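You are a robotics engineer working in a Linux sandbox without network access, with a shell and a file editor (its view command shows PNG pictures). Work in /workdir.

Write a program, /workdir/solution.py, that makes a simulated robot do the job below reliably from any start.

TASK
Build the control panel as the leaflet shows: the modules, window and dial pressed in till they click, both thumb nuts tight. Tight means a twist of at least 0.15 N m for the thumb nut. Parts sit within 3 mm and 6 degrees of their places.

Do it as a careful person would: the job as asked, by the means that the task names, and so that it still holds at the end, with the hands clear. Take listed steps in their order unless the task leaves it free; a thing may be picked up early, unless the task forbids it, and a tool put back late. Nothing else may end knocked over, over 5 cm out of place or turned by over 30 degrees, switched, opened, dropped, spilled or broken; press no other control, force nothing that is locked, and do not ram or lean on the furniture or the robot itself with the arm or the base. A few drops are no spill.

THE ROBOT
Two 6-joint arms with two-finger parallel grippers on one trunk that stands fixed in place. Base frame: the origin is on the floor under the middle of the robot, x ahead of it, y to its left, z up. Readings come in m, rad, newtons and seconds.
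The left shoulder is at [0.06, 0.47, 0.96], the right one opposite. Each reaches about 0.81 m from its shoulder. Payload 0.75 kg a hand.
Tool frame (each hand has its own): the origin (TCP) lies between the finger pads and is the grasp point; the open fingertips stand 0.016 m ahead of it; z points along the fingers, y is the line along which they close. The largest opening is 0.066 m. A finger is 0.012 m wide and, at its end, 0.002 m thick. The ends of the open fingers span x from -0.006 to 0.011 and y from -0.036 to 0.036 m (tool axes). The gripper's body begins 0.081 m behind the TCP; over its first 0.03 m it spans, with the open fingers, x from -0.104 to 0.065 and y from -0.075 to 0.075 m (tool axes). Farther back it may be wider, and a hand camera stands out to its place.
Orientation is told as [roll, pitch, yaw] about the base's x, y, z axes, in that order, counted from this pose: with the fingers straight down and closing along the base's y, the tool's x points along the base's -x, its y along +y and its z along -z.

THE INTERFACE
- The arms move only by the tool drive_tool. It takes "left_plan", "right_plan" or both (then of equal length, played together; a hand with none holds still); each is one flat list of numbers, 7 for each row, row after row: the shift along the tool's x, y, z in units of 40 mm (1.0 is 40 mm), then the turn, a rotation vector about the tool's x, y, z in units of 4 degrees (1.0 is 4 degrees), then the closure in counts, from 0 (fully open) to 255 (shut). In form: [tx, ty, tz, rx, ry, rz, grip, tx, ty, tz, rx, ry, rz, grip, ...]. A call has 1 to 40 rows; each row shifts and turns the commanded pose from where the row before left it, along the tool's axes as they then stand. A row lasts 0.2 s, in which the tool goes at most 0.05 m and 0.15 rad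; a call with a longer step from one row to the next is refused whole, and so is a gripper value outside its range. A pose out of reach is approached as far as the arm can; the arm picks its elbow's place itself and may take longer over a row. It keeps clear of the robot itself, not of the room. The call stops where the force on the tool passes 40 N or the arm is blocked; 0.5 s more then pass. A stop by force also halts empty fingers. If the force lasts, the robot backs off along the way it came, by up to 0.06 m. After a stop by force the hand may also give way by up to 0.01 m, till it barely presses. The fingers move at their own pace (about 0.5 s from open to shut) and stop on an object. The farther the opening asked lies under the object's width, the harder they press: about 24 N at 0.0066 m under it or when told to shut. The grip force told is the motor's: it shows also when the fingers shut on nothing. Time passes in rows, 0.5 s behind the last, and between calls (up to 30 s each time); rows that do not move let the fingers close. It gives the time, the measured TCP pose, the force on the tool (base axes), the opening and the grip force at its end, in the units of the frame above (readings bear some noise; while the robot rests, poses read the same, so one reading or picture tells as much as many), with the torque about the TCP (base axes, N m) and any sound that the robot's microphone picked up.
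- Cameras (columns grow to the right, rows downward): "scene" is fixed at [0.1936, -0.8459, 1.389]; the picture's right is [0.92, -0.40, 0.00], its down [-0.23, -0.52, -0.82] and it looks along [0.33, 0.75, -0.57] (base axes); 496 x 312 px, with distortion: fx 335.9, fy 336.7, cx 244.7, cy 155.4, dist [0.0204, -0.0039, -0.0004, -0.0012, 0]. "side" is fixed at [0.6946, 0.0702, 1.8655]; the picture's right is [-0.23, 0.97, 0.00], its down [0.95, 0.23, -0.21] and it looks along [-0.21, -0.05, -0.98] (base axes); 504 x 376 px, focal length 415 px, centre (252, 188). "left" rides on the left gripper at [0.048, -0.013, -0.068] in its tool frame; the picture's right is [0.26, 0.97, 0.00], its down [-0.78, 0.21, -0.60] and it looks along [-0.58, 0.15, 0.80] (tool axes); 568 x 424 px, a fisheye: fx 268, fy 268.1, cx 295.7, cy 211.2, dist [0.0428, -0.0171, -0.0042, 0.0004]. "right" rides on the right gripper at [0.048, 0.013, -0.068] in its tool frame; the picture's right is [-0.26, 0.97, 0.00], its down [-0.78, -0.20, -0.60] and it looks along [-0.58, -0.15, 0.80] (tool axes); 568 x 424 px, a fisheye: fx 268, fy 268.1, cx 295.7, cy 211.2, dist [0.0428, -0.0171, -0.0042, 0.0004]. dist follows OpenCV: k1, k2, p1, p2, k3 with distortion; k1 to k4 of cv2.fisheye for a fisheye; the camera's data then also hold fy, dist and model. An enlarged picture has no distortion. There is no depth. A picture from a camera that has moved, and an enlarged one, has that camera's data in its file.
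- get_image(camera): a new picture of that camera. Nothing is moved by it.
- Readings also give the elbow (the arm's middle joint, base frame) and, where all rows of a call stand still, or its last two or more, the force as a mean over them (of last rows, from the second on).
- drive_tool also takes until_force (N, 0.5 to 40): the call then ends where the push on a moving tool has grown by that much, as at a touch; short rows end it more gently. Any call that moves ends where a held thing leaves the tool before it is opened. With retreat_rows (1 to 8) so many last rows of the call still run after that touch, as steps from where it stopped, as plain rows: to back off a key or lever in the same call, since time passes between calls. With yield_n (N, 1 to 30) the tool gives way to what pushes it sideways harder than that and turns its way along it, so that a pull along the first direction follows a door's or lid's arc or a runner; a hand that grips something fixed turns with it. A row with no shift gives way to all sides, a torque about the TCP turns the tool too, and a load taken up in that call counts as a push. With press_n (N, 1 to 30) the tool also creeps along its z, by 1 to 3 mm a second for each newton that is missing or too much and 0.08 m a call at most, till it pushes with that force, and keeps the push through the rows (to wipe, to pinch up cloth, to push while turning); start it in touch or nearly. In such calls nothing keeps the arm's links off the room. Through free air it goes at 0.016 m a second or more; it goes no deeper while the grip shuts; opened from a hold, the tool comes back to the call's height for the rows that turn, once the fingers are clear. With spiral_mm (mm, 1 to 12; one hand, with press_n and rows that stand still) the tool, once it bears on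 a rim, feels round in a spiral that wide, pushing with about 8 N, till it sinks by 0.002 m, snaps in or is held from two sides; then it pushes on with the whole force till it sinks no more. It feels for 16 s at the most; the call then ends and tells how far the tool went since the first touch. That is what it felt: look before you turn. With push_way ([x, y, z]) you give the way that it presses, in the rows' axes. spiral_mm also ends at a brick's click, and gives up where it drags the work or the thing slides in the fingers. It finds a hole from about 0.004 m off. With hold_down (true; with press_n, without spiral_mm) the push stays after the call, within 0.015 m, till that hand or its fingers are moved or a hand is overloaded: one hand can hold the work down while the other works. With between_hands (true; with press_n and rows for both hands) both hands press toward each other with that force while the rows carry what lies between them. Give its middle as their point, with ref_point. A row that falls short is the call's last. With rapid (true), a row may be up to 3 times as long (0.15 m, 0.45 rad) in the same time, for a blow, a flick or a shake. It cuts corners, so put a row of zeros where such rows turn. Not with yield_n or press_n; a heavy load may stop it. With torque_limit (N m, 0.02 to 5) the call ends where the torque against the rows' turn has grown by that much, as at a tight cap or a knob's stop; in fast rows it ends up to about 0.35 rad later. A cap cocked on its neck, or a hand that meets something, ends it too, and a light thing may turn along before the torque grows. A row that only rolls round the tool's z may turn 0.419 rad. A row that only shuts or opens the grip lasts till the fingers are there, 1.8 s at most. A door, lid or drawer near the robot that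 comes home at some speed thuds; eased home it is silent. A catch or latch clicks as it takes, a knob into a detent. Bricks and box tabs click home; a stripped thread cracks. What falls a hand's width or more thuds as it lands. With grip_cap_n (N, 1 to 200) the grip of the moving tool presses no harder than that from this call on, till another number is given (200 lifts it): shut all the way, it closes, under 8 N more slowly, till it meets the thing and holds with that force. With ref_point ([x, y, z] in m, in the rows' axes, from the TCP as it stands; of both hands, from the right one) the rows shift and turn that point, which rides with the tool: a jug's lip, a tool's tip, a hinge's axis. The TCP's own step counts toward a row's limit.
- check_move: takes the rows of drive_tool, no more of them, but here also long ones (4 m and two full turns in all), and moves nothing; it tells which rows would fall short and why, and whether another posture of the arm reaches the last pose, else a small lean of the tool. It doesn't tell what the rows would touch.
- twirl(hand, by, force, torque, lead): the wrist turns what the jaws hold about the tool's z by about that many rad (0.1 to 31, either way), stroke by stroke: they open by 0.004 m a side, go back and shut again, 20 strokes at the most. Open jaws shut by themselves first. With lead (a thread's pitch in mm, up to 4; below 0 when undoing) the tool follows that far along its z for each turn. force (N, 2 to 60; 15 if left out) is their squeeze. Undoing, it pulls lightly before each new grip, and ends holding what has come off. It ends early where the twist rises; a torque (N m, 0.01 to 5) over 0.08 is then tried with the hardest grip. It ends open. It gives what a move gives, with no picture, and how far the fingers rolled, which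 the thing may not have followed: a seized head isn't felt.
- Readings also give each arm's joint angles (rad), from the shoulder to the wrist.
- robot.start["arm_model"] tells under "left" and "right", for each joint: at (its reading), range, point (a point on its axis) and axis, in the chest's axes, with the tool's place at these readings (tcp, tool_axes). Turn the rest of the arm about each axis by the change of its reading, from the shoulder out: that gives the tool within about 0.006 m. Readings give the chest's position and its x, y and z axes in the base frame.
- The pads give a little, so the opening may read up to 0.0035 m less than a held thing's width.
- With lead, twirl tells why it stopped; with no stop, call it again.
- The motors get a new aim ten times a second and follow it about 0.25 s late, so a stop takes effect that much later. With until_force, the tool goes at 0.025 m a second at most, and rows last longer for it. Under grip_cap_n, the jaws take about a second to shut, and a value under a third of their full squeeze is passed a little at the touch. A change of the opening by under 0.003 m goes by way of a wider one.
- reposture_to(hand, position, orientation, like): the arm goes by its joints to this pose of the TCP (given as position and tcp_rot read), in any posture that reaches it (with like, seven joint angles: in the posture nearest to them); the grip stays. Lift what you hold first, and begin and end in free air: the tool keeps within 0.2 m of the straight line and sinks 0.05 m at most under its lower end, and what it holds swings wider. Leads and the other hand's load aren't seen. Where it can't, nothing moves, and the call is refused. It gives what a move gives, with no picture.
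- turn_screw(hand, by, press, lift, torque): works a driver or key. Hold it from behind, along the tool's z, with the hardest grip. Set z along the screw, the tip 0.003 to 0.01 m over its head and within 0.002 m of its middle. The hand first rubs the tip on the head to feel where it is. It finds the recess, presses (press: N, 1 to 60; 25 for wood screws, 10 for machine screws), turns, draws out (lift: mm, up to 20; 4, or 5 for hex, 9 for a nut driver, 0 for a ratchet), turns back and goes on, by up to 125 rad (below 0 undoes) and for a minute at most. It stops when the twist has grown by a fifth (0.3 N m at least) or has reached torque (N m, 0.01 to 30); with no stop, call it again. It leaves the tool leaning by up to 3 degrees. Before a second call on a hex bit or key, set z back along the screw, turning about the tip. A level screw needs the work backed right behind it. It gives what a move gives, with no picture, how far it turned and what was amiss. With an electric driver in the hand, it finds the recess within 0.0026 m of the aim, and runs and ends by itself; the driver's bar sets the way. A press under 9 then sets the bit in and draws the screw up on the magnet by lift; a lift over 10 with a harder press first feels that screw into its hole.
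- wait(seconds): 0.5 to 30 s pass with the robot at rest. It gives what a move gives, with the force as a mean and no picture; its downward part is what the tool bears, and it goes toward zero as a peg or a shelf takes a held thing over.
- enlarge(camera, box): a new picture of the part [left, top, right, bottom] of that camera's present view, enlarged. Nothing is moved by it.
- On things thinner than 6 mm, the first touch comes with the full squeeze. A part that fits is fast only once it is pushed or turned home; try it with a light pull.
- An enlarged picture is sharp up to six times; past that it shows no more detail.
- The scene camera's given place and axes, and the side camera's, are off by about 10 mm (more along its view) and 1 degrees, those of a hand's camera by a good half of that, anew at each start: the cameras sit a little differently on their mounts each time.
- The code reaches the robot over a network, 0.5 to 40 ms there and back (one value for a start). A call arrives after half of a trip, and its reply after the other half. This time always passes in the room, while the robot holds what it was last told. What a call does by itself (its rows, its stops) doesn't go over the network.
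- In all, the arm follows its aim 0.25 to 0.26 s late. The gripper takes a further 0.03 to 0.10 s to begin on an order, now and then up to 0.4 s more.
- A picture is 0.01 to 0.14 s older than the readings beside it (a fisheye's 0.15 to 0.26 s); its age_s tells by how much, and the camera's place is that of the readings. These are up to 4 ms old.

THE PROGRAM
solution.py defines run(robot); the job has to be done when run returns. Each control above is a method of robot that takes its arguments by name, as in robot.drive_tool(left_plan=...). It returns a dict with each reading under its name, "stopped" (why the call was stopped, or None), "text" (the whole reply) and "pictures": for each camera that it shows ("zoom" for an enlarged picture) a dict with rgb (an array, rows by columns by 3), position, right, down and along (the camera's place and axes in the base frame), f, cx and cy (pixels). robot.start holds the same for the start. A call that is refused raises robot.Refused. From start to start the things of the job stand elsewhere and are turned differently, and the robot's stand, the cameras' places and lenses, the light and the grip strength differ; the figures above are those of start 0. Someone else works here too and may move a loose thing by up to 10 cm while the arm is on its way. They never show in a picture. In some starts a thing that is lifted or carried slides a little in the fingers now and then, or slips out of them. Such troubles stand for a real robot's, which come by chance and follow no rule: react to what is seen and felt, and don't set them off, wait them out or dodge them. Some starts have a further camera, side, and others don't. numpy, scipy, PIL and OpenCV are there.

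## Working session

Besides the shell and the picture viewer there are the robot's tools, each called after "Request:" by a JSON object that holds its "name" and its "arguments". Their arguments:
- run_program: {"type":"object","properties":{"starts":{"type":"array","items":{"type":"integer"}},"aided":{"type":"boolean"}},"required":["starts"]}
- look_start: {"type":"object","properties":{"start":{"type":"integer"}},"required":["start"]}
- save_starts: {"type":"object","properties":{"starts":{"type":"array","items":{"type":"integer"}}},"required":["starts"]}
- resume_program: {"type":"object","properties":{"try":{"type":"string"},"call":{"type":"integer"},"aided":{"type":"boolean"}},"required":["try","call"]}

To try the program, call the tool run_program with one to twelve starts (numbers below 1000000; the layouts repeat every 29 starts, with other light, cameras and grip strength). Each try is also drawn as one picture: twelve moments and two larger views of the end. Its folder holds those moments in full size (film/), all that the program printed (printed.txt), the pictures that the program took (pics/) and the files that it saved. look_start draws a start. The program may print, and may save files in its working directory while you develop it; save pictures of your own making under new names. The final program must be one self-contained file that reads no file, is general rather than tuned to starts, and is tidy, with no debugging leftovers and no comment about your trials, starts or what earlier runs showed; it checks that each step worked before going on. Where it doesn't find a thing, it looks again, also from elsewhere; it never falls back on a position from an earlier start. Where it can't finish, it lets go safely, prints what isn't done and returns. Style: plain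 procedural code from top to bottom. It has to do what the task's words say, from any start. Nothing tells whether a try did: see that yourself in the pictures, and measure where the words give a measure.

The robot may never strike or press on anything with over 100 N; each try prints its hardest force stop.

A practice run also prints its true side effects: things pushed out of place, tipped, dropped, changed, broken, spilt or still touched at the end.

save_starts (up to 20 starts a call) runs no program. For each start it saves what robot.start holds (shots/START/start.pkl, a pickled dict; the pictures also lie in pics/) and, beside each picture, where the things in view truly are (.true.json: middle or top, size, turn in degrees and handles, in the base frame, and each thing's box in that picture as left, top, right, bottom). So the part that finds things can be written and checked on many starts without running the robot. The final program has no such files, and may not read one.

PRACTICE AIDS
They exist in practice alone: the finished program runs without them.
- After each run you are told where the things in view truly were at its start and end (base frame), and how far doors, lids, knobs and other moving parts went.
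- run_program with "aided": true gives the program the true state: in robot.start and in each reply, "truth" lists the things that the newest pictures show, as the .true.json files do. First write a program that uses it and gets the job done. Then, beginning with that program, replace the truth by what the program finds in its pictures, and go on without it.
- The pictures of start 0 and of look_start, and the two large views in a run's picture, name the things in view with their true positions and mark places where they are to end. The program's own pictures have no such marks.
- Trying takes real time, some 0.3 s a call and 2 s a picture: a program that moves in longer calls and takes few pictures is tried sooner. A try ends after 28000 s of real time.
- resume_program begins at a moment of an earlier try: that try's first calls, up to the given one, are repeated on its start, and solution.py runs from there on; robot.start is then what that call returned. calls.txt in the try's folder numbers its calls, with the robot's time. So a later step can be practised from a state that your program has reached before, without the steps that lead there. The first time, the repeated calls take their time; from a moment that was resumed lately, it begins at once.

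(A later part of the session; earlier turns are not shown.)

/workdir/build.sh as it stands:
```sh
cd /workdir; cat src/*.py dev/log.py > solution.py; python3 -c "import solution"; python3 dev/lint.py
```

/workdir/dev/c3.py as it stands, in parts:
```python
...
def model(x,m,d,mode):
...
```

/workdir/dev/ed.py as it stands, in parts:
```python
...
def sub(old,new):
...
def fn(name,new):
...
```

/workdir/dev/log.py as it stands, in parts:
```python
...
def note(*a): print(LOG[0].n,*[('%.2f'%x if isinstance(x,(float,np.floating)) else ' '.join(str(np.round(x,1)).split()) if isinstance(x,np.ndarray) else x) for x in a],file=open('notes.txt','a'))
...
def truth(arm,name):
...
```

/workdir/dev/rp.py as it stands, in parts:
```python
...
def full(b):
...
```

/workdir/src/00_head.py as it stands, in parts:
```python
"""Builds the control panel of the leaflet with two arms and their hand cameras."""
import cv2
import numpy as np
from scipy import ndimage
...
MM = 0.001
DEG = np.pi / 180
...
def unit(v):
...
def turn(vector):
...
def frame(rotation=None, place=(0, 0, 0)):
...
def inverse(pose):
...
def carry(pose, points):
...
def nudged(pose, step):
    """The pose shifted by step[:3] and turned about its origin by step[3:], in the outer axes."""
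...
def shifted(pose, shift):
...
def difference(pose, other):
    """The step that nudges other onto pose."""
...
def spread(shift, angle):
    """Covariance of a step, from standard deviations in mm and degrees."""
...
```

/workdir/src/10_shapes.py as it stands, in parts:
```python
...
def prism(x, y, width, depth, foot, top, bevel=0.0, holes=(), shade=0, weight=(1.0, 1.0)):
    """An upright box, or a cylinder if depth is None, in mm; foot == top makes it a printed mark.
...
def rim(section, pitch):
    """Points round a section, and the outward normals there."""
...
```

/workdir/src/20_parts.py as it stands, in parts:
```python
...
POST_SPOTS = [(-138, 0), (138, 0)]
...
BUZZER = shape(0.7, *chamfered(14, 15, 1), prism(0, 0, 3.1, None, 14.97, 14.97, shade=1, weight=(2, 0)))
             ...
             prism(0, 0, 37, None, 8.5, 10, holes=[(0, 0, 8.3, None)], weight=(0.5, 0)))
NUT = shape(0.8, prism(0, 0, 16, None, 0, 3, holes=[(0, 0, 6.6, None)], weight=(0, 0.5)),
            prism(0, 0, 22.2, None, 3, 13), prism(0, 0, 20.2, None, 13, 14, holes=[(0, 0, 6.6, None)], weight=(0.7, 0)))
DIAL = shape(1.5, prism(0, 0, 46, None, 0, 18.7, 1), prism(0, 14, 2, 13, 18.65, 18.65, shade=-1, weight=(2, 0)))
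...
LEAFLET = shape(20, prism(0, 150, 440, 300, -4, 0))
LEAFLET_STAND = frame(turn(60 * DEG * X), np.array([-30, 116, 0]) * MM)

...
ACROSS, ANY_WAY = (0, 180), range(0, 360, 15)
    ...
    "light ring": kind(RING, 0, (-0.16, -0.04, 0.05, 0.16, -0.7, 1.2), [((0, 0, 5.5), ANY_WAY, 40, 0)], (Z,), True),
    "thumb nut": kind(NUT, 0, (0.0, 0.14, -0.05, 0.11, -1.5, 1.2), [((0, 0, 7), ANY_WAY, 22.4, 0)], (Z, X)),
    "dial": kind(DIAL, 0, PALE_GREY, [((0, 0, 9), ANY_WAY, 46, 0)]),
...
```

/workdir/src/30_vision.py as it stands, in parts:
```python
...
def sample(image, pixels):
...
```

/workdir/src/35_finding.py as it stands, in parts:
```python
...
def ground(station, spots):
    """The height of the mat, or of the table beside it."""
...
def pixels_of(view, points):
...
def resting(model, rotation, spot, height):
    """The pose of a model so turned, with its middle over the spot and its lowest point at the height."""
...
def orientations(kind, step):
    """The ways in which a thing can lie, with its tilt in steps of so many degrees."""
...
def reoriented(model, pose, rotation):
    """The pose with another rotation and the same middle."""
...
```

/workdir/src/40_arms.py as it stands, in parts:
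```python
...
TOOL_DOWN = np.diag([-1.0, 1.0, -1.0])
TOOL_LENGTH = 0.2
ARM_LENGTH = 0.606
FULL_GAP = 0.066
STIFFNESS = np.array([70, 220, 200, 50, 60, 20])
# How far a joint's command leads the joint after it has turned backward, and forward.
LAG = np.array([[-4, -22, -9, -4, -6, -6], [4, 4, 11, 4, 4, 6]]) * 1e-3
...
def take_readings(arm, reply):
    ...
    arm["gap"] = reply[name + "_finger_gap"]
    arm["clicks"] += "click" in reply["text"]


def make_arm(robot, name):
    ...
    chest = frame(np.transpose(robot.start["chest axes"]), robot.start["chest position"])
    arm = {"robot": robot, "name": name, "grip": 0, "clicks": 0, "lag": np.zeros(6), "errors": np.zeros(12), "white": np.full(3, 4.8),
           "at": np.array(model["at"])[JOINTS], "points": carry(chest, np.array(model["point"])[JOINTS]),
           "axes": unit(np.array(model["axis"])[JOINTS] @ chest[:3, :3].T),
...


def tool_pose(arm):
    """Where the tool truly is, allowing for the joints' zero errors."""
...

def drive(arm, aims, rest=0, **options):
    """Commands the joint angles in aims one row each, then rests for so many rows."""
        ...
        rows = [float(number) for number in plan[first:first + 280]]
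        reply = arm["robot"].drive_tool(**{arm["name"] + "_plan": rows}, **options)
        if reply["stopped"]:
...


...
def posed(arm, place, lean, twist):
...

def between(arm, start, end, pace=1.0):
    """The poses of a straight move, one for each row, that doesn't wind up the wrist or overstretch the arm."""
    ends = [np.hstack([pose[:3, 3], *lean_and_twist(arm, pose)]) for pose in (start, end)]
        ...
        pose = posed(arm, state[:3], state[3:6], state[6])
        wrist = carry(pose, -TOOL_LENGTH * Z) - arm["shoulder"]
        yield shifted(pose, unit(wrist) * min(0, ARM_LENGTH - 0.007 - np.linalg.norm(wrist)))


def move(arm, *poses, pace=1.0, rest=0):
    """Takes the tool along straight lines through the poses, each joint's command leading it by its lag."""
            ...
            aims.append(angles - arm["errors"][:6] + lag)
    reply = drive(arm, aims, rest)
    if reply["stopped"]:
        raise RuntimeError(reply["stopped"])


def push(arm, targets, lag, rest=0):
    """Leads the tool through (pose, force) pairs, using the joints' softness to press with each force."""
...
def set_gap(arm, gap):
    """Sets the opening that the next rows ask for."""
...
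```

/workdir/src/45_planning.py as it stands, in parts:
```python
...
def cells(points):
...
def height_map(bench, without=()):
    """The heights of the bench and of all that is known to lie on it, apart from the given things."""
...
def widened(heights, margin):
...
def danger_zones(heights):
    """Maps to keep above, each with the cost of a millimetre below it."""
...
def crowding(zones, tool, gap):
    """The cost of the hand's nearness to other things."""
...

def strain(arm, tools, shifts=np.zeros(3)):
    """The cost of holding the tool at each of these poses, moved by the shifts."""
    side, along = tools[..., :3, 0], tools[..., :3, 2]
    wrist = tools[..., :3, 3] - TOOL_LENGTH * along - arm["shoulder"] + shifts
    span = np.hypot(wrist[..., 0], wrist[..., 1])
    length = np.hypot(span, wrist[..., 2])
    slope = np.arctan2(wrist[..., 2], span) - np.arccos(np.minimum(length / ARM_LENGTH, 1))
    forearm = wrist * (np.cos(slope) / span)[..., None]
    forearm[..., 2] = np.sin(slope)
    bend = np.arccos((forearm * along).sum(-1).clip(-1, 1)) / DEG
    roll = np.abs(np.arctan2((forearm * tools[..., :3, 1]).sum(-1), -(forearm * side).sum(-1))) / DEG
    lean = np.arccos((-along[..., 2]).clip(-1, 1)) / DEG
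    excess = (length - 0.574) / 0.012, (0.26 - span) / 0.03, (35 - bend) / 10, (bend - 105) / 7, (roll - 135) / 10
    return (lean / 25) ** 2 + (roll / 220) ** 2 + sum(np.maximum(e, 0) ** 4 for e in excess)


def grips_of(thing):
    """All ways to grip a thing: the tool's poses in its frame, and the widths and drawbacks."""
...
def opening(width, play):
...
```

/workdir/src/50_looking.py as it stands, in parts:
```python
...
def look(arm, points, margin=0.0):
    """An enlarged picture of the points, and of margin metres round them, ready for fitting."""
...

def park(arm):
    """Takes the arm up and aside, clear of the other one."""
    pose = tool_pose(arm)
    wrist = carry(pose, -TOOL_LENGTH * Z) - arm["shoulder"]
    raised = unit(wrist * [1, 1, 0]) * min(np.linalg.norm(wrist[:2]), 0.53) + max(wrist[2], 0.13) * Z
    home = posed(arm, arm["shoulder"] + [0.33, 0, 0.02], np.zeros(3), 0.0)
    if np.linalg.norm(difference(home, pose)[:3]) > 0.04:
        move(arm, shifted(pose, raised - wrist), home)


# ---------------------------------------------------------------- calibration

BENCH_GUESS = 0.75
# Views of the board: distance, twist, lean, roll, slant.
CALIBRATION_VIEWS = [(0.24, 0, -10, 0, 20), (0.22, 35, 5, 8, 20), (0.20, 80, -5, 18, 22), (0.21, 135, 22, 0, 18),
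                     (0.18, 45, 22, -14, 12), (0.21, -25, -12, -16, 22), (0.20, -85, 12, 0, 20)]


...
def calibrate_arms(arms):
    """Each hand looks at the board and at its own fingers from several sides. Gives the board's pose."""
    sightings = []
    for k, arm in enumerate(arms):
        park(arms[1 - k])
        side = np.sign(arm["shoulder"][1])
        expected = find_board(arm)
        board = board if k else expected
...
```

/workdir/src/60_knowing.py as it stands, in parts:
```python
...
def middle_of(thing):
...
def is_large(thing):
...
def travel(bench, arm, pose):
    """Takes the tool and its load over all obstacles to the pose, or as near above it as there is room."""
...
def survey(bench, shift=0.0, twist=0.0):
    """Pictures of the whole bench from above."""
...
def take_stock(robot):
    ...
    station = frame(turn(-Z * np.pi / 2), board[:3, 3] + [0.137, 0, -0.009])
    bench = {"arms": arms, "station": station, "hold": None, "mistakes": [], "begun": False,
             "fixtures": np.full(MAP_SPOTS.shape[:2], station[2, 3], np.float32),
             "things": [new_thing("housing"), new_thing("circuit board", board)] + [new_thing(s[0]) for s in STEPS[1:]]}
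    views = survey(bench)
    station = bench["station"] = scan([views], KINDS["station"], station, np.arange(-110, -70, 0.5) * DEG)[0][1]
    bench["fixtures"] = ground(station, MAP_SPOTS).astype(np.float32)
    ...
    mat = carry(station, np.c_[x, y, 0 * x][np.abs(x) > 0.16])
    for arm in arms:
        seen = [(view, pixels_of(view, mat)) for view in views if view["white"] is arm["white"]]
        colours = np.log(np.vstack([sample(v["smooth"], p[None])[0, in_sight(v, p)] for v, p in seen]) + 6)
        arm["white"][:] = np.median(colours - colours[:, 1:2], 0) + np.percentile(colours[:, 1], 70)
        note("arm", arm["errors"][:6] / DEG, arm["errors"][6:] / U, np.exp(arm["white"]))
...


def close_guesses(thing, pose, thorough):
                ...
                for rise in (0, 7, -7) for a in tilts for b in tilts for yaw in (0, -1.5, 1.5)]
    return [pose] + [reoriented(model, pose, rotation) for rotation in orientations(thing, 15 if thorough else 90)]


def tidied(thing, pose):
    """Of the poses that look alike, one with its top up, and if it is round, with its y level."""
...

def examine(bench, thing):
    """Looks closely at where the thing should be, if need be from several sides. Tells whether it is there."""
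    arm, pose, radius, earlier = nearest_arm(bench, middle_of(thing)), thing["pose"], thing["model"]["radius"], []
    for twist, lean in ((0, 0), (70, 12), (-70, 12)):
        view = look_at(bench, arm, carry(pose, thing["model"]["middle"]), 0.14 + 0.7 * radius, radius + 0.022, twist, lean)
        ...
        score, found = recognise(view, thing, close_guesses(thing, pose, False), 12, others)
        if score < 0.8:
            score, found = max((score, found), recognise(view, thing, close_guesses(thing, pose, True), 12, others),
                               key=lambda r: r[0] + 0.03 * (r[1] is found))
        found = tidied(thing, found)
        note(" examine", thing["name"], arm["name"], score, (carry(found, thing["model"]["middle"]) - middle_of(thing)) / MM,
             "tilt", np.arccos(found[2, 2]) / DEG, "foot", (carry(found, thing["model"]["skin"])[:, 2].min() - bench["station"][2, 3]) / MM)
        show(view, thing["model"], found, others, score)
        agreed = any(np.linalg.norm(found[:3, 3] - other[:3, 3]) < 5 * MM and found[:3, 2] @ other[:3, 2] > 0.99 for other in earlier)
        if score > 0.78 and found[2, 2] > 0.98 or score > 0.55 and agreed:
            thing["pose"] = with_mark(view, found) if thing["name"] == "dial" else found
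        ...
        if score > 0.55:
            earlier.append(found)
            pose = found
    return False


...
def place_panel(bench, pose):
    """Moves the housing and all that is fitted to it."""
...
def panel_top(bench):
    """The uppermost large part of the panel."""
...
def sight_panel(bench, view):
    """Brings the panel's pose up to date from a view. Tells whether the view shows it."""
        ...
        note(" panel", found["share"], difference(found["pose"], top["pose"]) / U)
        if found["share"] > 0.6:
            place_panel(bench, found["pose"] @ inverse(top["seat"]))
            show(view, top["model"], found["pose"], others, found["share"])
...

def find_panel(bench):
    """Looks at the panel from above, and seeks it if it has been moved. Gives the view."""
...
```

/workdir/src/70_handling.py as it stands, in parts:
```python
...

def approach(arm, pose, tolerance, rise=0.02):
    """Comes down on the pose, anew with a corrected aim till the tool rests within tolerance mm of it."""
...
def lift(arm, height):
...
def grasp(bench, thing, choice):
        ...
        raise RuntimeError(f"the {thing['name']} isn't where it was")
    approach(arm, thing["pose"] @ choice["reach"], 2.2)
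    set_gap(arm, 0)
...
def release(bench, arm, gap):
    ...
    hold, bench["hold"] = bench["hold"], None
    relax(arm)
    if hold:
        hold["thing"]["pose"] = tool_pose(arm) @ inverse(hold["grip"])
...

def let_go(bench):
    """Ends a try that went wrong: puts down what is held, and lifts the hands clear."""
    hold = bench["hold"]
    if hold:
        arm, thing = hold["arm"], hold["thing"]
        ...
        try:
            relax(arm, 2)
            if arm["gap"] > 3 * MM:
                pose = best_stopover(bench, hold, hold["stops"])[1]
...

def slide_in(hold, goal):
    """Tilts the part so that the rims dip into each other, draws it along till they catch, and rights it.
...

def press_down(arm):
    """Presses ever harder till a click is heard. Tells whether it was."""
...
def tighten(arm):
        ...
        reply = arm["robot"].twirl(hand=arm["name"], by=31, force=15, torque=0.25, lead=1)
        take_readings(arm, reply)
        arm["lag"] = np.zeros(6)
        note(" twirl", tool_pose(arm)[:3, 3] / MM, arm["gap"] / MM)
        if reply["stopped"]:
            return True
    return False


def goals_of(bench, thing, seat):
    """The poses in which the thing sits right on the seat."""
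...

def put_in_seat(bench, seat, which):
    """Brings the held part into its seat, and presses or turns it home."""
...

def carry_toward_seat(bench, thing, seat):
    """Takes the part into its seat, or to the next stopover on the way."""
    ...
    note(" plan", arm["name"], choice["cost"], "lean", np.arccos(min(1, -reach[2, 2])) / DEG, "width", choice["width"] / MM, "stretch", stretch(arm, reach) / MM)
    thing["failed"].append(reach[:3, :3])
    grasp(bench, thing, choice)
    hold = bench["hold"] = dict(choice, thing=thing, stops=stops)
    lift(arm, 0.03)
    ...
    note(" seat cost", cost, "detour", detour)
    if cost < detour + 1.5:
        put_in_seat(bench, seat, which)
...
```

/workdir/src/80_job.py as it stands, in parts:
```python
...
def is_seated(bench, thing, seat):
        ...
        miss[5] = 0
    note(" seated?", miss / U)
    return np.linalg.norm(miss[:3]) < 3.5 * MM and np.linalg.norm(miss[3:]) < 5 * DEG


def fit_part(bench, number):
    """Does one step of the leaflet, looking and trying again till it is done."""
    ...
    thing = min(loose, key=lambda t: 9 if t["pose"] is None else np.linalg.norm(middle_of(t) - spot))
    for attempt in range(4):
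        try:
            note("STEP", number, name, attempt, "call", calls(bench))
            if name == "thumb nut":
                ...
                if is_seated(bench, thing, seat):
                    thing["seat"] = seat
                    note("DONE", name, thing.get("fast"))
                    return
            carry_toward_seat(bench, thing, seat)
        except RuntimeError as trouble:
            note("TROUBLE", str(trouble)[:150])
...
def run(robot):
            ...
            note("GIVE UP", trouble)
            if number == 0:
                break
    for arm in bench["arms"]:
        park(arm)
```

```bash
cd /workdir/dev && python3 - <<'E'
from ed import *
sub('''prism(0, 0, 16, None, 0, 3, holes=[(0, 0, 6.6, None)], weight=(0, 0.5)),
            prism(0, 0, 22.2, None, 3, 13), prism(0, 0, 20.2, None, 13, 14, holes=[(0, 0, 6.6, None)], weight=(0.7, 0)))''',
'''prism(0, 0, 14, None, 0, 4.8, holes=[(0, 0, 6.6, None)], weight=(0, 0.5)),
            prism(0, 0, 22, None, 4.8, 15.2, weight=(1, 0.5)),
            prism(0, 0, 20.4, None, 15.2, 16, holes=[(0, 0, 6.6, None)], weight=(1, 0)))''')
sub("[((0, 0, 7), ANY_WAY, 22.4, 0)]","[((0, 0, 9), ANY_WAY, 22, 0)]")
sub('''LEAFLET_STAND = ''','''RACK_CORNER = frame(None, np.array([600, 0, 0]) * MM)
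LEAFLET_STAND = ''')
# arms
sub('''    arm["clicks"] += "click" in reply["text"]
''','''    arm["sounds"] += re.findall("snap|pop", str(reply.get("heard")))
''')
sub("import cv2\n","import re\n\nimport cv2\n")
sub('''"grip": 0, "clicks": 0, "lag": np.zeros(6), "errors": np.zeros(12), "white": np.full(3, 4.8),
''','''"grip": 0, "lag": np.zeros(6), "in step": False, "sounds": [],
           "errors": np.zeros(12), "white": np.full(3, 4.8), "rack": frame(None, 9 * X),
''')
sub('''        if reply["stopped"]:
            break
    take_readings(arm, reply)
    arm["lag"] = np.zeros(6) if reply["stopped"] or options else aim - arm["angles"]
    return reply''','''        take_readings(arm, reply)
        arm["lag"] = aim - arm["angles"]
        if reply["stopped"]:
            arm["lag"] = np.zeros(6)
            raise RuntimeError(reply["stopped"])
        if "out of reach" in reply["text"]:
            arm["lag"], arm["in step"] = np.clip(arm["lag"], *LAG), False
            raise RuntimeError(f"the {arm['name']} arm falls short")
    return reply''')
sub("def drive(arm, aims, rest=0, **options):","def drive(arm, aims, rest=0):")
sub(": rows}, **options)",": rows})")
sub('''    reply = drive(arm, aims, rest)
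    if reply["stopped"]:
        raise RuntimeError(reply["stopped"])
''','''    drive(arm, aims, rest)
''')
sub('''def between(arm, start, end, pace=1.0):
    """The poses of a straight move, one for each row, that doesn't wind up the wrist or overstretch the arm."""''','''def from_rack(arm, tools):
    """The level way from the rack beside the bench to the body of the hand."""
    body = carry(inverse(arm["rack"]), tools[..., :3, 3] - 0.11 * tools[..., :3, 2])
    return np.minimum(body[..., :2], -1e-6) @ arm["rack"][:3, :2].T


def between(arm, start, end, pace=1.0):
    """The poses of a straight move, one for each row, bent where it would overstretch the arm or near the rack."""''')
sub('''        wrist = carry(pose, -TOOL_LENGTH * Z) - arm["shoulder"]
        yield''','''        away = from_rack(arm, pose)
        pose = shifted(pose, unit(away) * max(0, HAND_RADIUS - np.linalg.norm(away)))
        wrist = carry(pose, -TOOL_LENGTH * Z) - arm["shoulder"]
        yield''')
sub("FULL_GAP = 0.066\n","HAND_RADIUS = 0.135\nFULL_GAP = 0.066\n")
fn('strain','''
def strain(arm, tools, shifts=np.zeros(3)):
    """The cost of holding the tool at each of these poses, moved by the shifts."""
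    side, along = tools[..., :3, 0], tools[..., :3, 2]
    wrist = tools[..., :3, 3] - TOOL_LENGTH * along - arm["shoulder"] + shifts
    span = np.hypot(wrist[..., 0], wrist[..., 1])
    length = np.hypot(span, wrist[..., 2])
    rise, crook = np.arctan2(wrist[..., 2], span), np.arccos(np.minimum(length / ARM_LENGTH, 1))
    forearm = wrist * (np.cos(rise - crook) / span)[..., None]
    forearm[..., 2] = np.sin(rise - crook)
    bend = np.arccos((forearm * along).sum(-1).clip(-1, 1)) / DEG
    roll = np.abs(np.arctan2((forearm * tools[..., :3, 1]).sum(-1), -(forearm * side).sum(-1))) / DEG
    lean = np.arccos((-along[..., 2]).clip(-1, 1)) / DEG
    excess = ((length - 0.574) / 0.012, (0.26 - span) / 0.025, (29 - (rise + crook) / DEG) / 3, (35 - bend) / 10,
              (bend - 105) / 7, (roll - 135) / 10, (0.16 - np.linalg.norm(from_rack(arm, tools, shifts), axis=-1)) / 0.01)
    return (lean / 25) ** 2 + (roll / 220) ** 2 + sum(np.maximum(e, 0) ** 4 for e in excess)
''')
sub("def from_rack(arm, tools):","def from_rack(arm, tools, shifts=0.0):")
sub("tools[..., :3, 3] - 0.11 * tools[..., :3, 2])","tools[..., :3, 3] - 0.11 * tools[..., :3, 2] + shifts)")
fn('park','''
def park(arm):
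    """Takes the arm up and aside, clear of the other one, and there brings its commanded pose into step."""
    pose = tool_pose(arm)
    wrist = carry(pose, -TOOL_LENGTH * Z) - arm["shoulder"]
    raised = unit(wrist * [1, 1, 0]) * min(np.linalg.norm(wrist[:2]), 0.53) + max(wrist[2], 0.13) * Z
    home = posed(arm, arm["shoulder"] + [0.28, 0, 0.02], np.zeros(3), 0.0)
    if np.linalg.norm(difference(home, pose)[:3]) > 0.04:
        move(arm, shifted(pose, raised - wrist), home)
    if not arm["in step"]:
        pose, angles = arm["read"], arm["angles"]
        take_readings(arm, arm["robot"].reposture_to(
            hand=arm["name"], position=pose[:3, 3].tolist(), like=np.insert(angles, 2, 0).tolist(),
            orientation=Rotation.from_matrix(pose[:3, :3] @ TOOL_DOWN).as_euler("xyz").tolist()))
        arm["lag"], arm["in step"] = angles - arm["angles"], True
        note(" in step", arm["lag"] * 1e3)
''')
sub('''    sightings = []
    for k, arm in enumerate(arms):
''','''    sightings = []
    for arm in arms[::-1]:
        park(arm)
    for k, arm in enumerate(arms):
''')
sub('''    views = survey(bench)
    station = bench["station"] =''','''    for arm in arms:
        arm["rack"], arm["sounds"] = station @ RACK_CORNER, bench["sounds"]
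    views = survey(bench)
    station = bench["station"] =''')
sub('''"mistakes": [], "begun": False,''','''"mistakes": [], "sounds": [], "begun": False,''')
sub('''    for arm in arms:
        seen = [''','''    for arm in arms:
        arm["rack"] = station @ RACK_CORNER
        seen = [''')
# examine
sub('''    return [pose] + [reoriented(model, pose, rotation) for rotation in orientations(thing, 15 if thorough else 90)]''',
'''    spot, foot = carry(pose, model["middle"]), carry(pose, model["skin"])[:, 2].min()
    return [pose] + [resting(model, rotation, spot, foot) for rotation in orientations(thing, 15 if thorough else 90)]''')
sub('''def examine(bench, thing):''','''def with_dot(view, pose):
    """The buzzer's pose with its top at the end that has the light dot, or None if neither end shows."""
    facing = unit(view["pose"][:3, 3] - pose[:3, 3]) @ pose[:3, 2]
    ends = [pose, reoriented(BUZZER, pose, pose[:3, :3] @ turn(np.pi * X))][::1 if facing > 0 else -1]
    ring = rim((np.array([0, 0, 1, 1]), True), 0.4)[0]
    spots = (np.array([0.6, 3.6])[:, None, None] * ring + 15 * Z) * MM
    dot, face = np.median(np.log(sample(view["smooth"], pixels_of(view, carry(ends[0], spots))).mean(2) + 6), axis=1)
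    note(" dot", facing, dot - face)
    return ends[int(dot - face < 0.15)] if abs(facing) > 0.3 else None


def grounded(bench, view, thing, pose):
    """The pose slid along the line of sight so that the thing neither floats nor sinks into the bench."""
    skin = carry(pose, thing["model"]["skin"])
    floating = (skin[:, 2] - widened(height_map(bench, [thing]), 6)[cells(skin)]).min() - 3 * MM
    sunk = ground(bench["station"], skin + 0.01 * unit(skin - pose[:3, 3])).min() - skin[:, 2].min() - 4 * MM
    sight = view["pose"][:3, 3] - pose[:3, 3]
    return shifted(pose, sight / sight[2] * (max(sunk, 0) - max(floating, 0)))


def examine(bench, thing):''')
sub('''    for twist, lean in ((0, 0), (70, 12), (-70, 12)):''','''    for twist, lean in ((0, 0), (70, 12), (-70, 12), (0, 22)):''')
sub('''        if score < 0.8:
''','''        if score < 0.75:
''')
sub("r[0] + 0.03 * (r[1] is found))","r[0] + 0.06 * (r[1] is found))")
sub('''        found = tidied(thing, found)
''','''        found = with_dot(view, found) if thing["name"] == "buzzer" else found
        if found is None:
            continue
        found = tidied(thing, found if is_large(thing) else grounded(bench, view, thing, found))
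''')
sub('''found[:3, 2] @ other[:3, 2] > 0.99 for other in earlier)
        if score > 0.78 and''','''found[:3, 2] @ other[:3, 2] > 0.98 for other in earlier)
        if score > 0.72 and''')
sub('''            earlier.append(found)
''','''            earlier += [reoriented(thing["model"], found, (found @ other)[:3, :3]) for other in thing["alike"][:2]]
''')
sub('''        if found["share"] > 0.6:
            place_panel''','''        doubt = np.linalg.inv(found["information"] + np.linalg.inv(spread(10, 1)))
        if found["share"] > 0.6 and np.trace(doubt[:3, :3]) < (1.5 * MM) ** 2 and found["pose"][2, 2] > 0.998:
            place_panel''')
# handling
fn('approach','''
def approach(arm, pose, tolerance, *lead_in):
    """Comes to the pose by way of the offsets in lead_in, anew with a corrected aim till within tolerance mm of it."""
    correction = np.zeros(6)
    for attempt in range(5):
        aim = nudged(pose, correction)
        move(arm, *[shifted(aim, offset * MM) for offset in lead_in], aim, rest=1)
        miss = difference(pose, tool_pose(arm))
        note("  approach", attempt, miss[:3] / MM, np.round(arm["lag"] * 1e3))
        if np.linalg.norm(miss[:3] * [1, 1, 0.7]) < (tolerance + 0.15 * attempt) * MM:
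            break
        if miss[2] + correction[2] < -9 * MM:
            raise RuntimeError("something is in the way")
        correction += miss * (0.8, 0.5)[attempt > 0]
''')
sub('''approach(arm, thing["pose"] @ choice["reach"], 2.2)''','''approach(arm, thing["pose"] @ choice["reach"], 2.2, 20 * Z, 8 * Z)''')
fn('relax','''
def relax(arm, force=0.0, rest=0):
    """Leaves the tool where it is, with no push but a downward one of that force."""
    return push(arm, [(tool_pose(arm), -force * Z)], LAG.mean(0), rest)
''')
sub("            relax(arm, 2)\n","            relax(arm, rest=2)\n")
sub('''    relax(arm)
    if hold:''','''    relax(arm, 3)
    if hold:''')
fn('slide_in','''
def entry_pose(thing, goal, way, tipping, ahead, height):
    """The part's pose so many mm along its way and over the seat's rim, tipped so that the rims dip into each other."""
    (_, _, *half), _ = thing["model"]["solids"][0]["section"]
    if thing["name"] in PEGS:
        radius, mouth = PEGS[thing["name"]]
        pivot, slope = np.r_[-radius * way, mouth] * MM, -0.12 * way
    else:
        pivot, slope = np.r_[way * half, 0], way * MM / half
    rotation = turn(tipping * np.array([-slope[1], slope[0], 0]))
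    return goal @ frame(rotation, pivot - rotation @ pivot + np.r_[ahead * way, ENTRY[thing["name"]] + height] * MM)


def entry_way(hold, goal, zones):
    """The direction in which to slide the part in: clear of obstacles, and one in which the arm is stiff."""
    arm, thing = hold["arm"], hold["thing"]
    inward = unit((arm["shoulder"] - goal[:3, 3]) @ goal[:3, :2])
    if thing["folds"]:
        ways = np.array([[x * (not is_large(thing)), y] for x in (-1, 1) for y in (-1, 1)])
    else:
        ways = [turn(Z * angle * DEG)[:2, :2] @ inward for angle in range(0, 360, 30)]

    def cost(way):
        tools = np.array([entry_pose(thing, goal, way, 1, ahead, 0) for ahead in (-9, 2)]) @ hold["grip"]
        along = unit(way) @ inward
        return strain(arm, tools).max() + crowding(zones, tools[1], hold["width"]) - 1.5 * along ** 2 - 0.3 * along

    return min(ways, key=cost)


def slide_in(bench, goal):
    """Draws the tipped part along till the rims catch, rights it and lowers it. Tells whether it has gone in."""
    hold = bench["hold"]
    arm, thing = hold["arm"], hold["thing"]
    depth = ENTRY[thing["name"]]
    way = entry_way(hold, goal, danger_zones(height_map(bench, [thing])))
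    forward = unit(goal[:3, :2] @ way)
    back = -2.0 if PEGS.get(thing["name"], (9, 0))[0] < 4 else -3.0
    dip = -1.5 if thing["name"] in PEGS else -2.5
    start = entry_pose(thing, goal, way, 1, back - 2, 1.5) @ hold["grip"]
    approach(arm, start, 0.6 + 0.3 * abs(back), 5 * Z - 12 * forward, 1.2 * Z - 4.5 * forward)
    lag = arm["lag"]
    # Tipping, way and height in mm, and the pushes down and forward in N.
    stages = [(1, back - 1, 0, 0, 0), (1, back, dip + 1, 0, 0), (1, back / 2, dip, 0, 0.3), (1, 0, dip, 0, 0.6),
              (1, 1, dip, 0, 0.9), (1, 2, dip, 0, 1.2), (1, 2.5, dip, 0, 1.2),
              (0.7, 2, dip, 1, 1.2), (0.4, 1.5, -2.5, 2, 1), (0.15, 1, -3, 2, 0.7), (0, 1, -4, 2, 0.3),
              (-0.15, 0.5, -4, 3, 0), (0, 0.5, -4, 3, 0)]
    for part in (stages[:2], stages[2:7], stages[7:]):
        reply = push(arm, [(entry_pose(thing, goal, way, *place) @ hold["grip"], along * forward - down * Z)
                           for *place, down, along in part], lag if part[0][0] == 1 else LAG.mean(0))
        note(" slid", forward[:2], difference(tool_pose(arm) @ inverse(hold["grip"]), entry_pose(thing, goal, way, part[-1][0], 0, 0))[:3] / MM, reply[arm["name"] + "_ft_force"][2])
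    for _ in range(2):
        start, left = tool_pose(arm), min(height_over(hold, goal), 2 if height_over(hold, goal) > depth - 2.5 else 99)
        if left > 0.5 and thing["name"] != "thumb nut":
            reply = push(arm, [(shifted(start, -drop * MM * Z), -7 * Z) for drop in np.linspace(0, left, 2 + int(left / 4))], LAG.mean(0), 1)
            note(" down", difference(tool_pose(arm) @ inverse(hold["grip"]), goal) / U, reply[arm["name"] + "_ft_force"][2])
    return height_over(hold, goal) < depth - 2
''')
fn('press_down','''
def press_down(bench, arm):
    """Presses ever harder till all the clicks that are due have been heard."""
    tool = tool_pose(arm)
    for force in (10, 15, 20, 25):
        if clicks_missing(bench) > 0:
            push(arm, [(tool, -(force - 3) * Z), (tool, -force * Z)], LAG.mean(0), 1)
            note("  press", force, difference(tool_pose(arm), tool)[:3] / MM)
''')
sub('''def press_down(''','''def clicks_missing(bench):
    return bench["clicks due"] - bench["sounds"].count("snap") + bench["sounds"].count("pop")


def press_down(''')
sub('''"sounds": [], "begun": False,''','''"sounds": [], "clicks due": 0, "begun": False,''')
fn('put_in_seat','''
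def hover_over(thing, goal, grip):
    return shifted(goal @ grip, (ENTRY[thing["name"]] + (30 if thing["name"] == "circuit board" else 20)) * MM * Z)


def put_in_seat(bench, seat, which):
    """Brings the held part into its seat, and presses or turns it home."""
    hold = bench["hold"]
    arm, thing = hold["arm"], hold["thing"]
    name = thing["name"]
    for attempt in range(1 if is_large(thing) else 3):
        over = hover_over(thing, goals_of(bench, thing, seat)[which], hold["grip"])
        if attempt:
            lift(arm, 0.015)
            move(arm, over, rest=2)
        else:
            travel(bench, arm, over)
        check_hold(bench)
        if not is_large(thing) and not sight_panel(bench, look(arm, goals_of(bench, thing, seat)[0][:3, 3], 0.13)):
            raise RuntimeError("the panel isn't where it was")
        goal = goals_of(bench, thing, seat)[which]
        if goal[2, 2] < 0:
            which, upright = which - 1, goals_of(bench, thing, seat)[which - 1]
            goal, hold["grip"] = upright, inverse(upright) @ goal @ hold["grip"]
        if slide_in(bench, goal) or name == 'thumb nut':
            break
        truth(arm, name)
    else:
        raise RuntimeError(f"the {name} doesn't go into its seat")
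    if name in CLICKING:
        press_down(bench, arm)
    if name == "thumb nut":
        thing["fast"] = tighten(arm)
    release(bench, arm, opening(hold["width"], 3))
    truth(arm, name)
''')
sub('''    thing["failed"].append(reach[:3, :3])
    grasp(bench, thing, choice)
''','''    goal = goals_of(bench, thing, seat)[0]
    if is_large(thing) and strain(arm, goal @ choice["grip"]) < 15 and not is_on_panel(bench, thing):
        set_gap(arm, choice["width"])
        travel(bench, arm, hover_over(thing, goal, choice["grip"]))
        if not sight_panel(bench, look(arm, goal[:3, 3], 0.2)):
            raise RuntimeError("the panel isn't where it was")
    stale = is_large(thing) and is_on_panel(bench, thing)
    thing["failed"].append(reach[:3, :3])
    grasp(bench, thing, choice)
''')
sub("    if cost < detour + 1.5:","    if cost < detour + 1.5 and not stale:")
sub('''def carry_toward_seat(''','''def is_on_panel(bench, thing):
    return (np.abs(carry(inverse(bench["things"][0]["pose"]), middle_of(thing))[:2]) < [0.17, 0.07]).all()


def carry_toward_seat(''')
sub('''    note(" seated?", miss / U)
''','''    note(" seated?", miss / U)
    if is_large(thing):
        ends = carry(inverse(bench["things"][0]["pose"] @ seat) @ thing["pose"], np.c_[POST_SPOTS, [0, 0]] * MM)
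        return np.linalg.norm(miss[:2]) < 0.025 and abs(miss[5]) < 10 * DEG and np.abs(ends[:, 2]).max() < 5 * MM
''')
sub('''                    thing["seat"] = seat
                    note("DONE", name, thing.get("fast"))
''','''                    thing["seat"] = seat
                    place_panel(bench, panel_top(bench)["pose"] @ inverse(panel_top(bench)["seat"]))
                    note("DONE", name, thing.get("fast"), clicks_missing(bench))
                    bench["clicks due"] -= clicks_missing(bench)
''')
sub('''    for attempt in range(4):
        try:
''','''    bench["clicks due"] += name in CLICKING
    for attempt in range(5):
        try:
''')
sub('''            let_go(bench)
''','''            let_go(bench)
            if "panel" in str(trouble):
                find_panel(bench)
''')
sub('''            if number == 0:
                break
''','''            if number == 0 or robot.last["time"] > 1300:
                break
''')
E
cd .. && sh build.sh
```

```text
(no output)
```

Request:
{"name": "run_program", "arguments": {"starts": [3,6,13], "aided": true}}

```text
start 3: the program ran to its end; ended at 318 s after 215 calls; force stops 0; side effects: none; picture: runs/020_start3/film.png
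truly, at the start (base frame, m): panel housing middle [0.527, 0.202, 0.771], turned -90.0 degrees; circuit board middle [0.392, 0.206, 0.767], turned -90.0 degrees; grey push button middle [0.313, 0.589, 0.764], turned -159.0 degrees; grey push button middle [0.306, 0.548, 0.764], turned -28.0 degrees; grey push button middle [0.31, 0.372, 0.764], turned 176.0 degrees; grey push button middle [0.55, 0.624, 0.764], turned -59.0 degrees; green push button middle [0.606, 0.376, 0.764], turned -121.0 degrees; red push button middle [0.334, 0.509, 0.764], turned -179.0 degrees; light ring middle [0.575, 0.539, 0.754], turned -87.0 degrees; fascia middle [0.494, -0.046, 0.764], turned 0.0 degrees; display module middle [0.429, 0.621, 0.758], turned 82.0 degrees; selector switch middle [0.398, 0.525, 0.767], turned 101.0 degrees; relay middle [0.617, 0.201, 0.757], turned 49.0 degrees; relay middle [0.545, 0.435, 0.757], turned -136.0 degrees; coding plug middle [0.454, 0.402, 0.757], turned 165.0 degrees; buzzer middle [0.311, 0.416, 0.756], turned 149.0 degrees
truly, at the end (base frame, m): panel housing middle [0.506, 0.214, 0.771], turned -92.0 degrees; circuit board middle [0.506, 0.214, 0.766], turned -92.0 degrees; grey push button middle [0.313, 0.589, 0.764], turned -159.0 degrees; grey push button middle [0.306, 0.548, 0.764], turned -28.0 degrees; grey push button middle [0.31, 0.372, 0.764], turned 176.0 degrees; grey push button middle [0.55, 0.624, 0.764], turned -59.0 degrees; green push button middle [0.606, 0.376, 0.764], turned -121.0 degrees; red push button middle [0.334, 0.509, 0.764], turned -179.0 degrees; light ring middle [0.575, 0.539, 0.754], turned -87.0 degrees; fascia middle [0.494, -0.046, 0.764], turned 0.0 degrees; display module middle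 [0.429, 0.621, 0.758], turned 82.0 degrees; selector switch middle [0.398, 0.525, 0.767], turned 101.0 degrees; relay middle [0.617, 0.201, 0.757], turned 49.0 degrees; relay middle [0.545, 0.435, 0.757], turned -136.0 degrees; coding plug middle [0.454, 0.402, 0.757], turned 165.0 degrees; buzzer middle [0.311, 0.416, 0.756], turned 149.0 degrees

start 6: the program crashed; ended at 320 s after 195 calls; force stops 0; side effects: none; picture: runs/020_start6/film.png
truly, at the start (base frame, m): panel housing middle [0.498, -0.048, 0.771], turned -91.0 degrees; circuit board middle [0.363, -0.04, 0.767], turned -91.0 degrees; grey push button middle [0.394, 0.168, 0.764], turned 55.0 degrees; grey push button middle [0.293, 0.217, 0.764], turned -4.0 degrees; grey push button middle [0.358, 0.24, 0.764], turned 148.0 degrees; grey push button middle [0.518, 0.255, 0.764], turned -64.0 degrees; green push button middle [0.499, 0.166, 0.764], turned 119.0 degrees; red push button middle [0.367, 0.271, 0.764], turned -85.0 degrees; light ring middle [0.562, 0.311, 0.754], turned 27.0 degrees; fascia middle [0.421, -0.313, 0.76], turned -1.0 degrees; display module middle [0.364, 0.316, 0.758], turned 6.0 degrees; selector switch middle [0.476, 0.373, 0.767], turned 96.0 degrees; relay middle [0.404, 0.398, 0.757], turned -32.0 degrees; relay middle [0.598, 0.123, 0.757], turned -172.0 degrees; coding plug middle [0.294, 0.361, 0.757], turned -22.0 degrees; buzzer middle [0.369, 0.382, 0.756], turned -101.0 degrees
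truly, at the end (base frame, m): panel housing middle [0.485, -0.051, 0.771], turned -91.0 degrees; circuit board middle [0.485, -0.05, 0.766], turned -91.0 degrees; grey push button middle [0.394, 0.168, 0.764], turned 55.0 degrees; grey push button middle [0.293, 0.217, 0.764], turned -4.0 degrees; grey push button middle [0.358, 0.24, 0.764], turned 148.0 degrees; grey push button middle [0.518, 0.255, 0.764], turned -64.0 degrees; green push button middle [0.499, 0.166, 0.764], turned 119.0 degrees; red push button middle [0.367, 0.271, 0.764], turned -85.0 degrees; light ring middle [0.562, 0.311, 0.754], turned 27.0 degrees; fascia middle [0.421, -0.313, 0.76], turned -1.0 degrees; display module middle [0.331, -0.035, 0.764], turned -85.0 degrees; selector switch middle [0.486, 0.035, 0.777], turned -2.0 degrees; relay middle [0.404, 0.398, 0.757], turned -32.0 degrees; relay middle [0.598, 0.123, 0.757], turned -172.0 degrees; coding plug middle [0.294, 0.361, 0.757], turned -22.0 degrees; buzzer middle [0.369, 0.382, 0.756], turned -101.0 degrees
Traceback (most recent call last):
  File "solution.py", line 1907, in run
    fit_part(bench, number)
    ~~~~~~~~^^^^^^^^^^^^^^^
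  File "solution.py", line 1891, in fit_part
    carry_toward_seat(bench, thing, seat)
    ~~~~~~~~~~~~~~~~~^^^^^^^^^^^^^^^^^^^^
  File "solution.py", line 1772, in carry_toward_seat
    choice, stops = plan_route(bench, thing, goals_of(bench, thing, seat))
                    ~~~~~~~~~~^^^^^^^^^^^^^^^^^^^^^^^^^^^^^^^^^^^^^^^^^^^^
  File "solution.py", line 967, in plan_route
    stop["onward"] = (holding + onward[:, None, usable]).min((0, 2)) + stop["costs"] + STOPOVER_COST
                     ~~~~~~~~~~~~~~~~~~~~~~~~~~~~~~~~~~~~~~~^^^^^^^^
ValueError: zero-size array to reduction operation minimum which has no identity

start 13: the program ran to its end; ended at 220 s after 121 calls; force stops 0; side effects: none; picture: runs/020_start13/film.png
truly, at the start (base frame, m): panel housing middle [0.507, -0.106, 0.771], turned -89.0 degrees; circuit board middle [0.372, -0.102, 0.767], turned -89.0 degrees; grey push button middle [0.405, 0.162, 0.764], turned 79.0 degrees; grey push button middle [0.33, 0.315, 0.764], turned 174.0 degrees; grey push button middle [0.462, 0.387, 0.755], turned 25.0 degrees; grey push button middle [0.325, 0.283, 0.764], turned 75.0 degrees; green push button middle [0.291, 0.115, 0.764], turned 76.0 degrees; red push button middle [0.586, 0.028, 0.764], turned -105.0 degrees; light ring middle [0.531, 0.26, 0.754], turned -22.0 degrees; fascia middle [0.475, -0.354, 0.764], turned 1.0 degrees; display module middle [0.423, 0.319, 0.758], turned 7.0 degrees; selector switch middle [0.409, 0.216, 0.767], turned -135.0 degrees; relay middle [0.593, 0.172, 0.757], turned -48.0 degrees; relay middle [0.309, 0.167, 0.757], turned -119.0 degrees; coding plug middle [0.582, 0.305, 0.757], turned -64.0 degrees; buzzer middle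 [0.592, 0.122, 0.756], turned 48.0 degrees
truly, at the end (base frame, m): panel housing middle [0.507, -0.106, 0.771], turned -89.0 degrees; circuit board middle [0.389, -0.077, 0.767], turned -90.0 degrees; grey push button middle [0.405, 0.162, 0.764], turned 79.0 degrees; grey push button middle [0.33, 0.315, 0.764], turned 174.0 degrees; grey push button middle [0.462, 0.387, 0.755], turned 25.0 degrees; grey push button middle [0.325, 0.283, 0.764], turned 75.0 degrees; green push button middle [0.291, 0.115, 0.764], turned 76.0 degrees; red push button middle [0.586, 0.028, 0.764], turned -105.0 degrees; light ring middle [0.531, 0.26, 0.754], turned -22.0 degrees; fascia middle [0.475, -0.354, 0.764], turned 1.0 degrees; display module middle [0.423, 0.319, 0.758], turned 7.0 degrees; selector switch middle [0.409, 0.216, 0.767], turned -135.0 degrees; relay middle [0.593, 0.172, 0.757], turned -48.0 degrees; relay middle [0.309, 0.167, 0.757], turned -119.0 degrees; coding plug middle [0.582, 0.305, 0.757], turned -64.0 degrees; buzzer middle [0.592, 0.122, 0.756], turned 48.0 degrees
```

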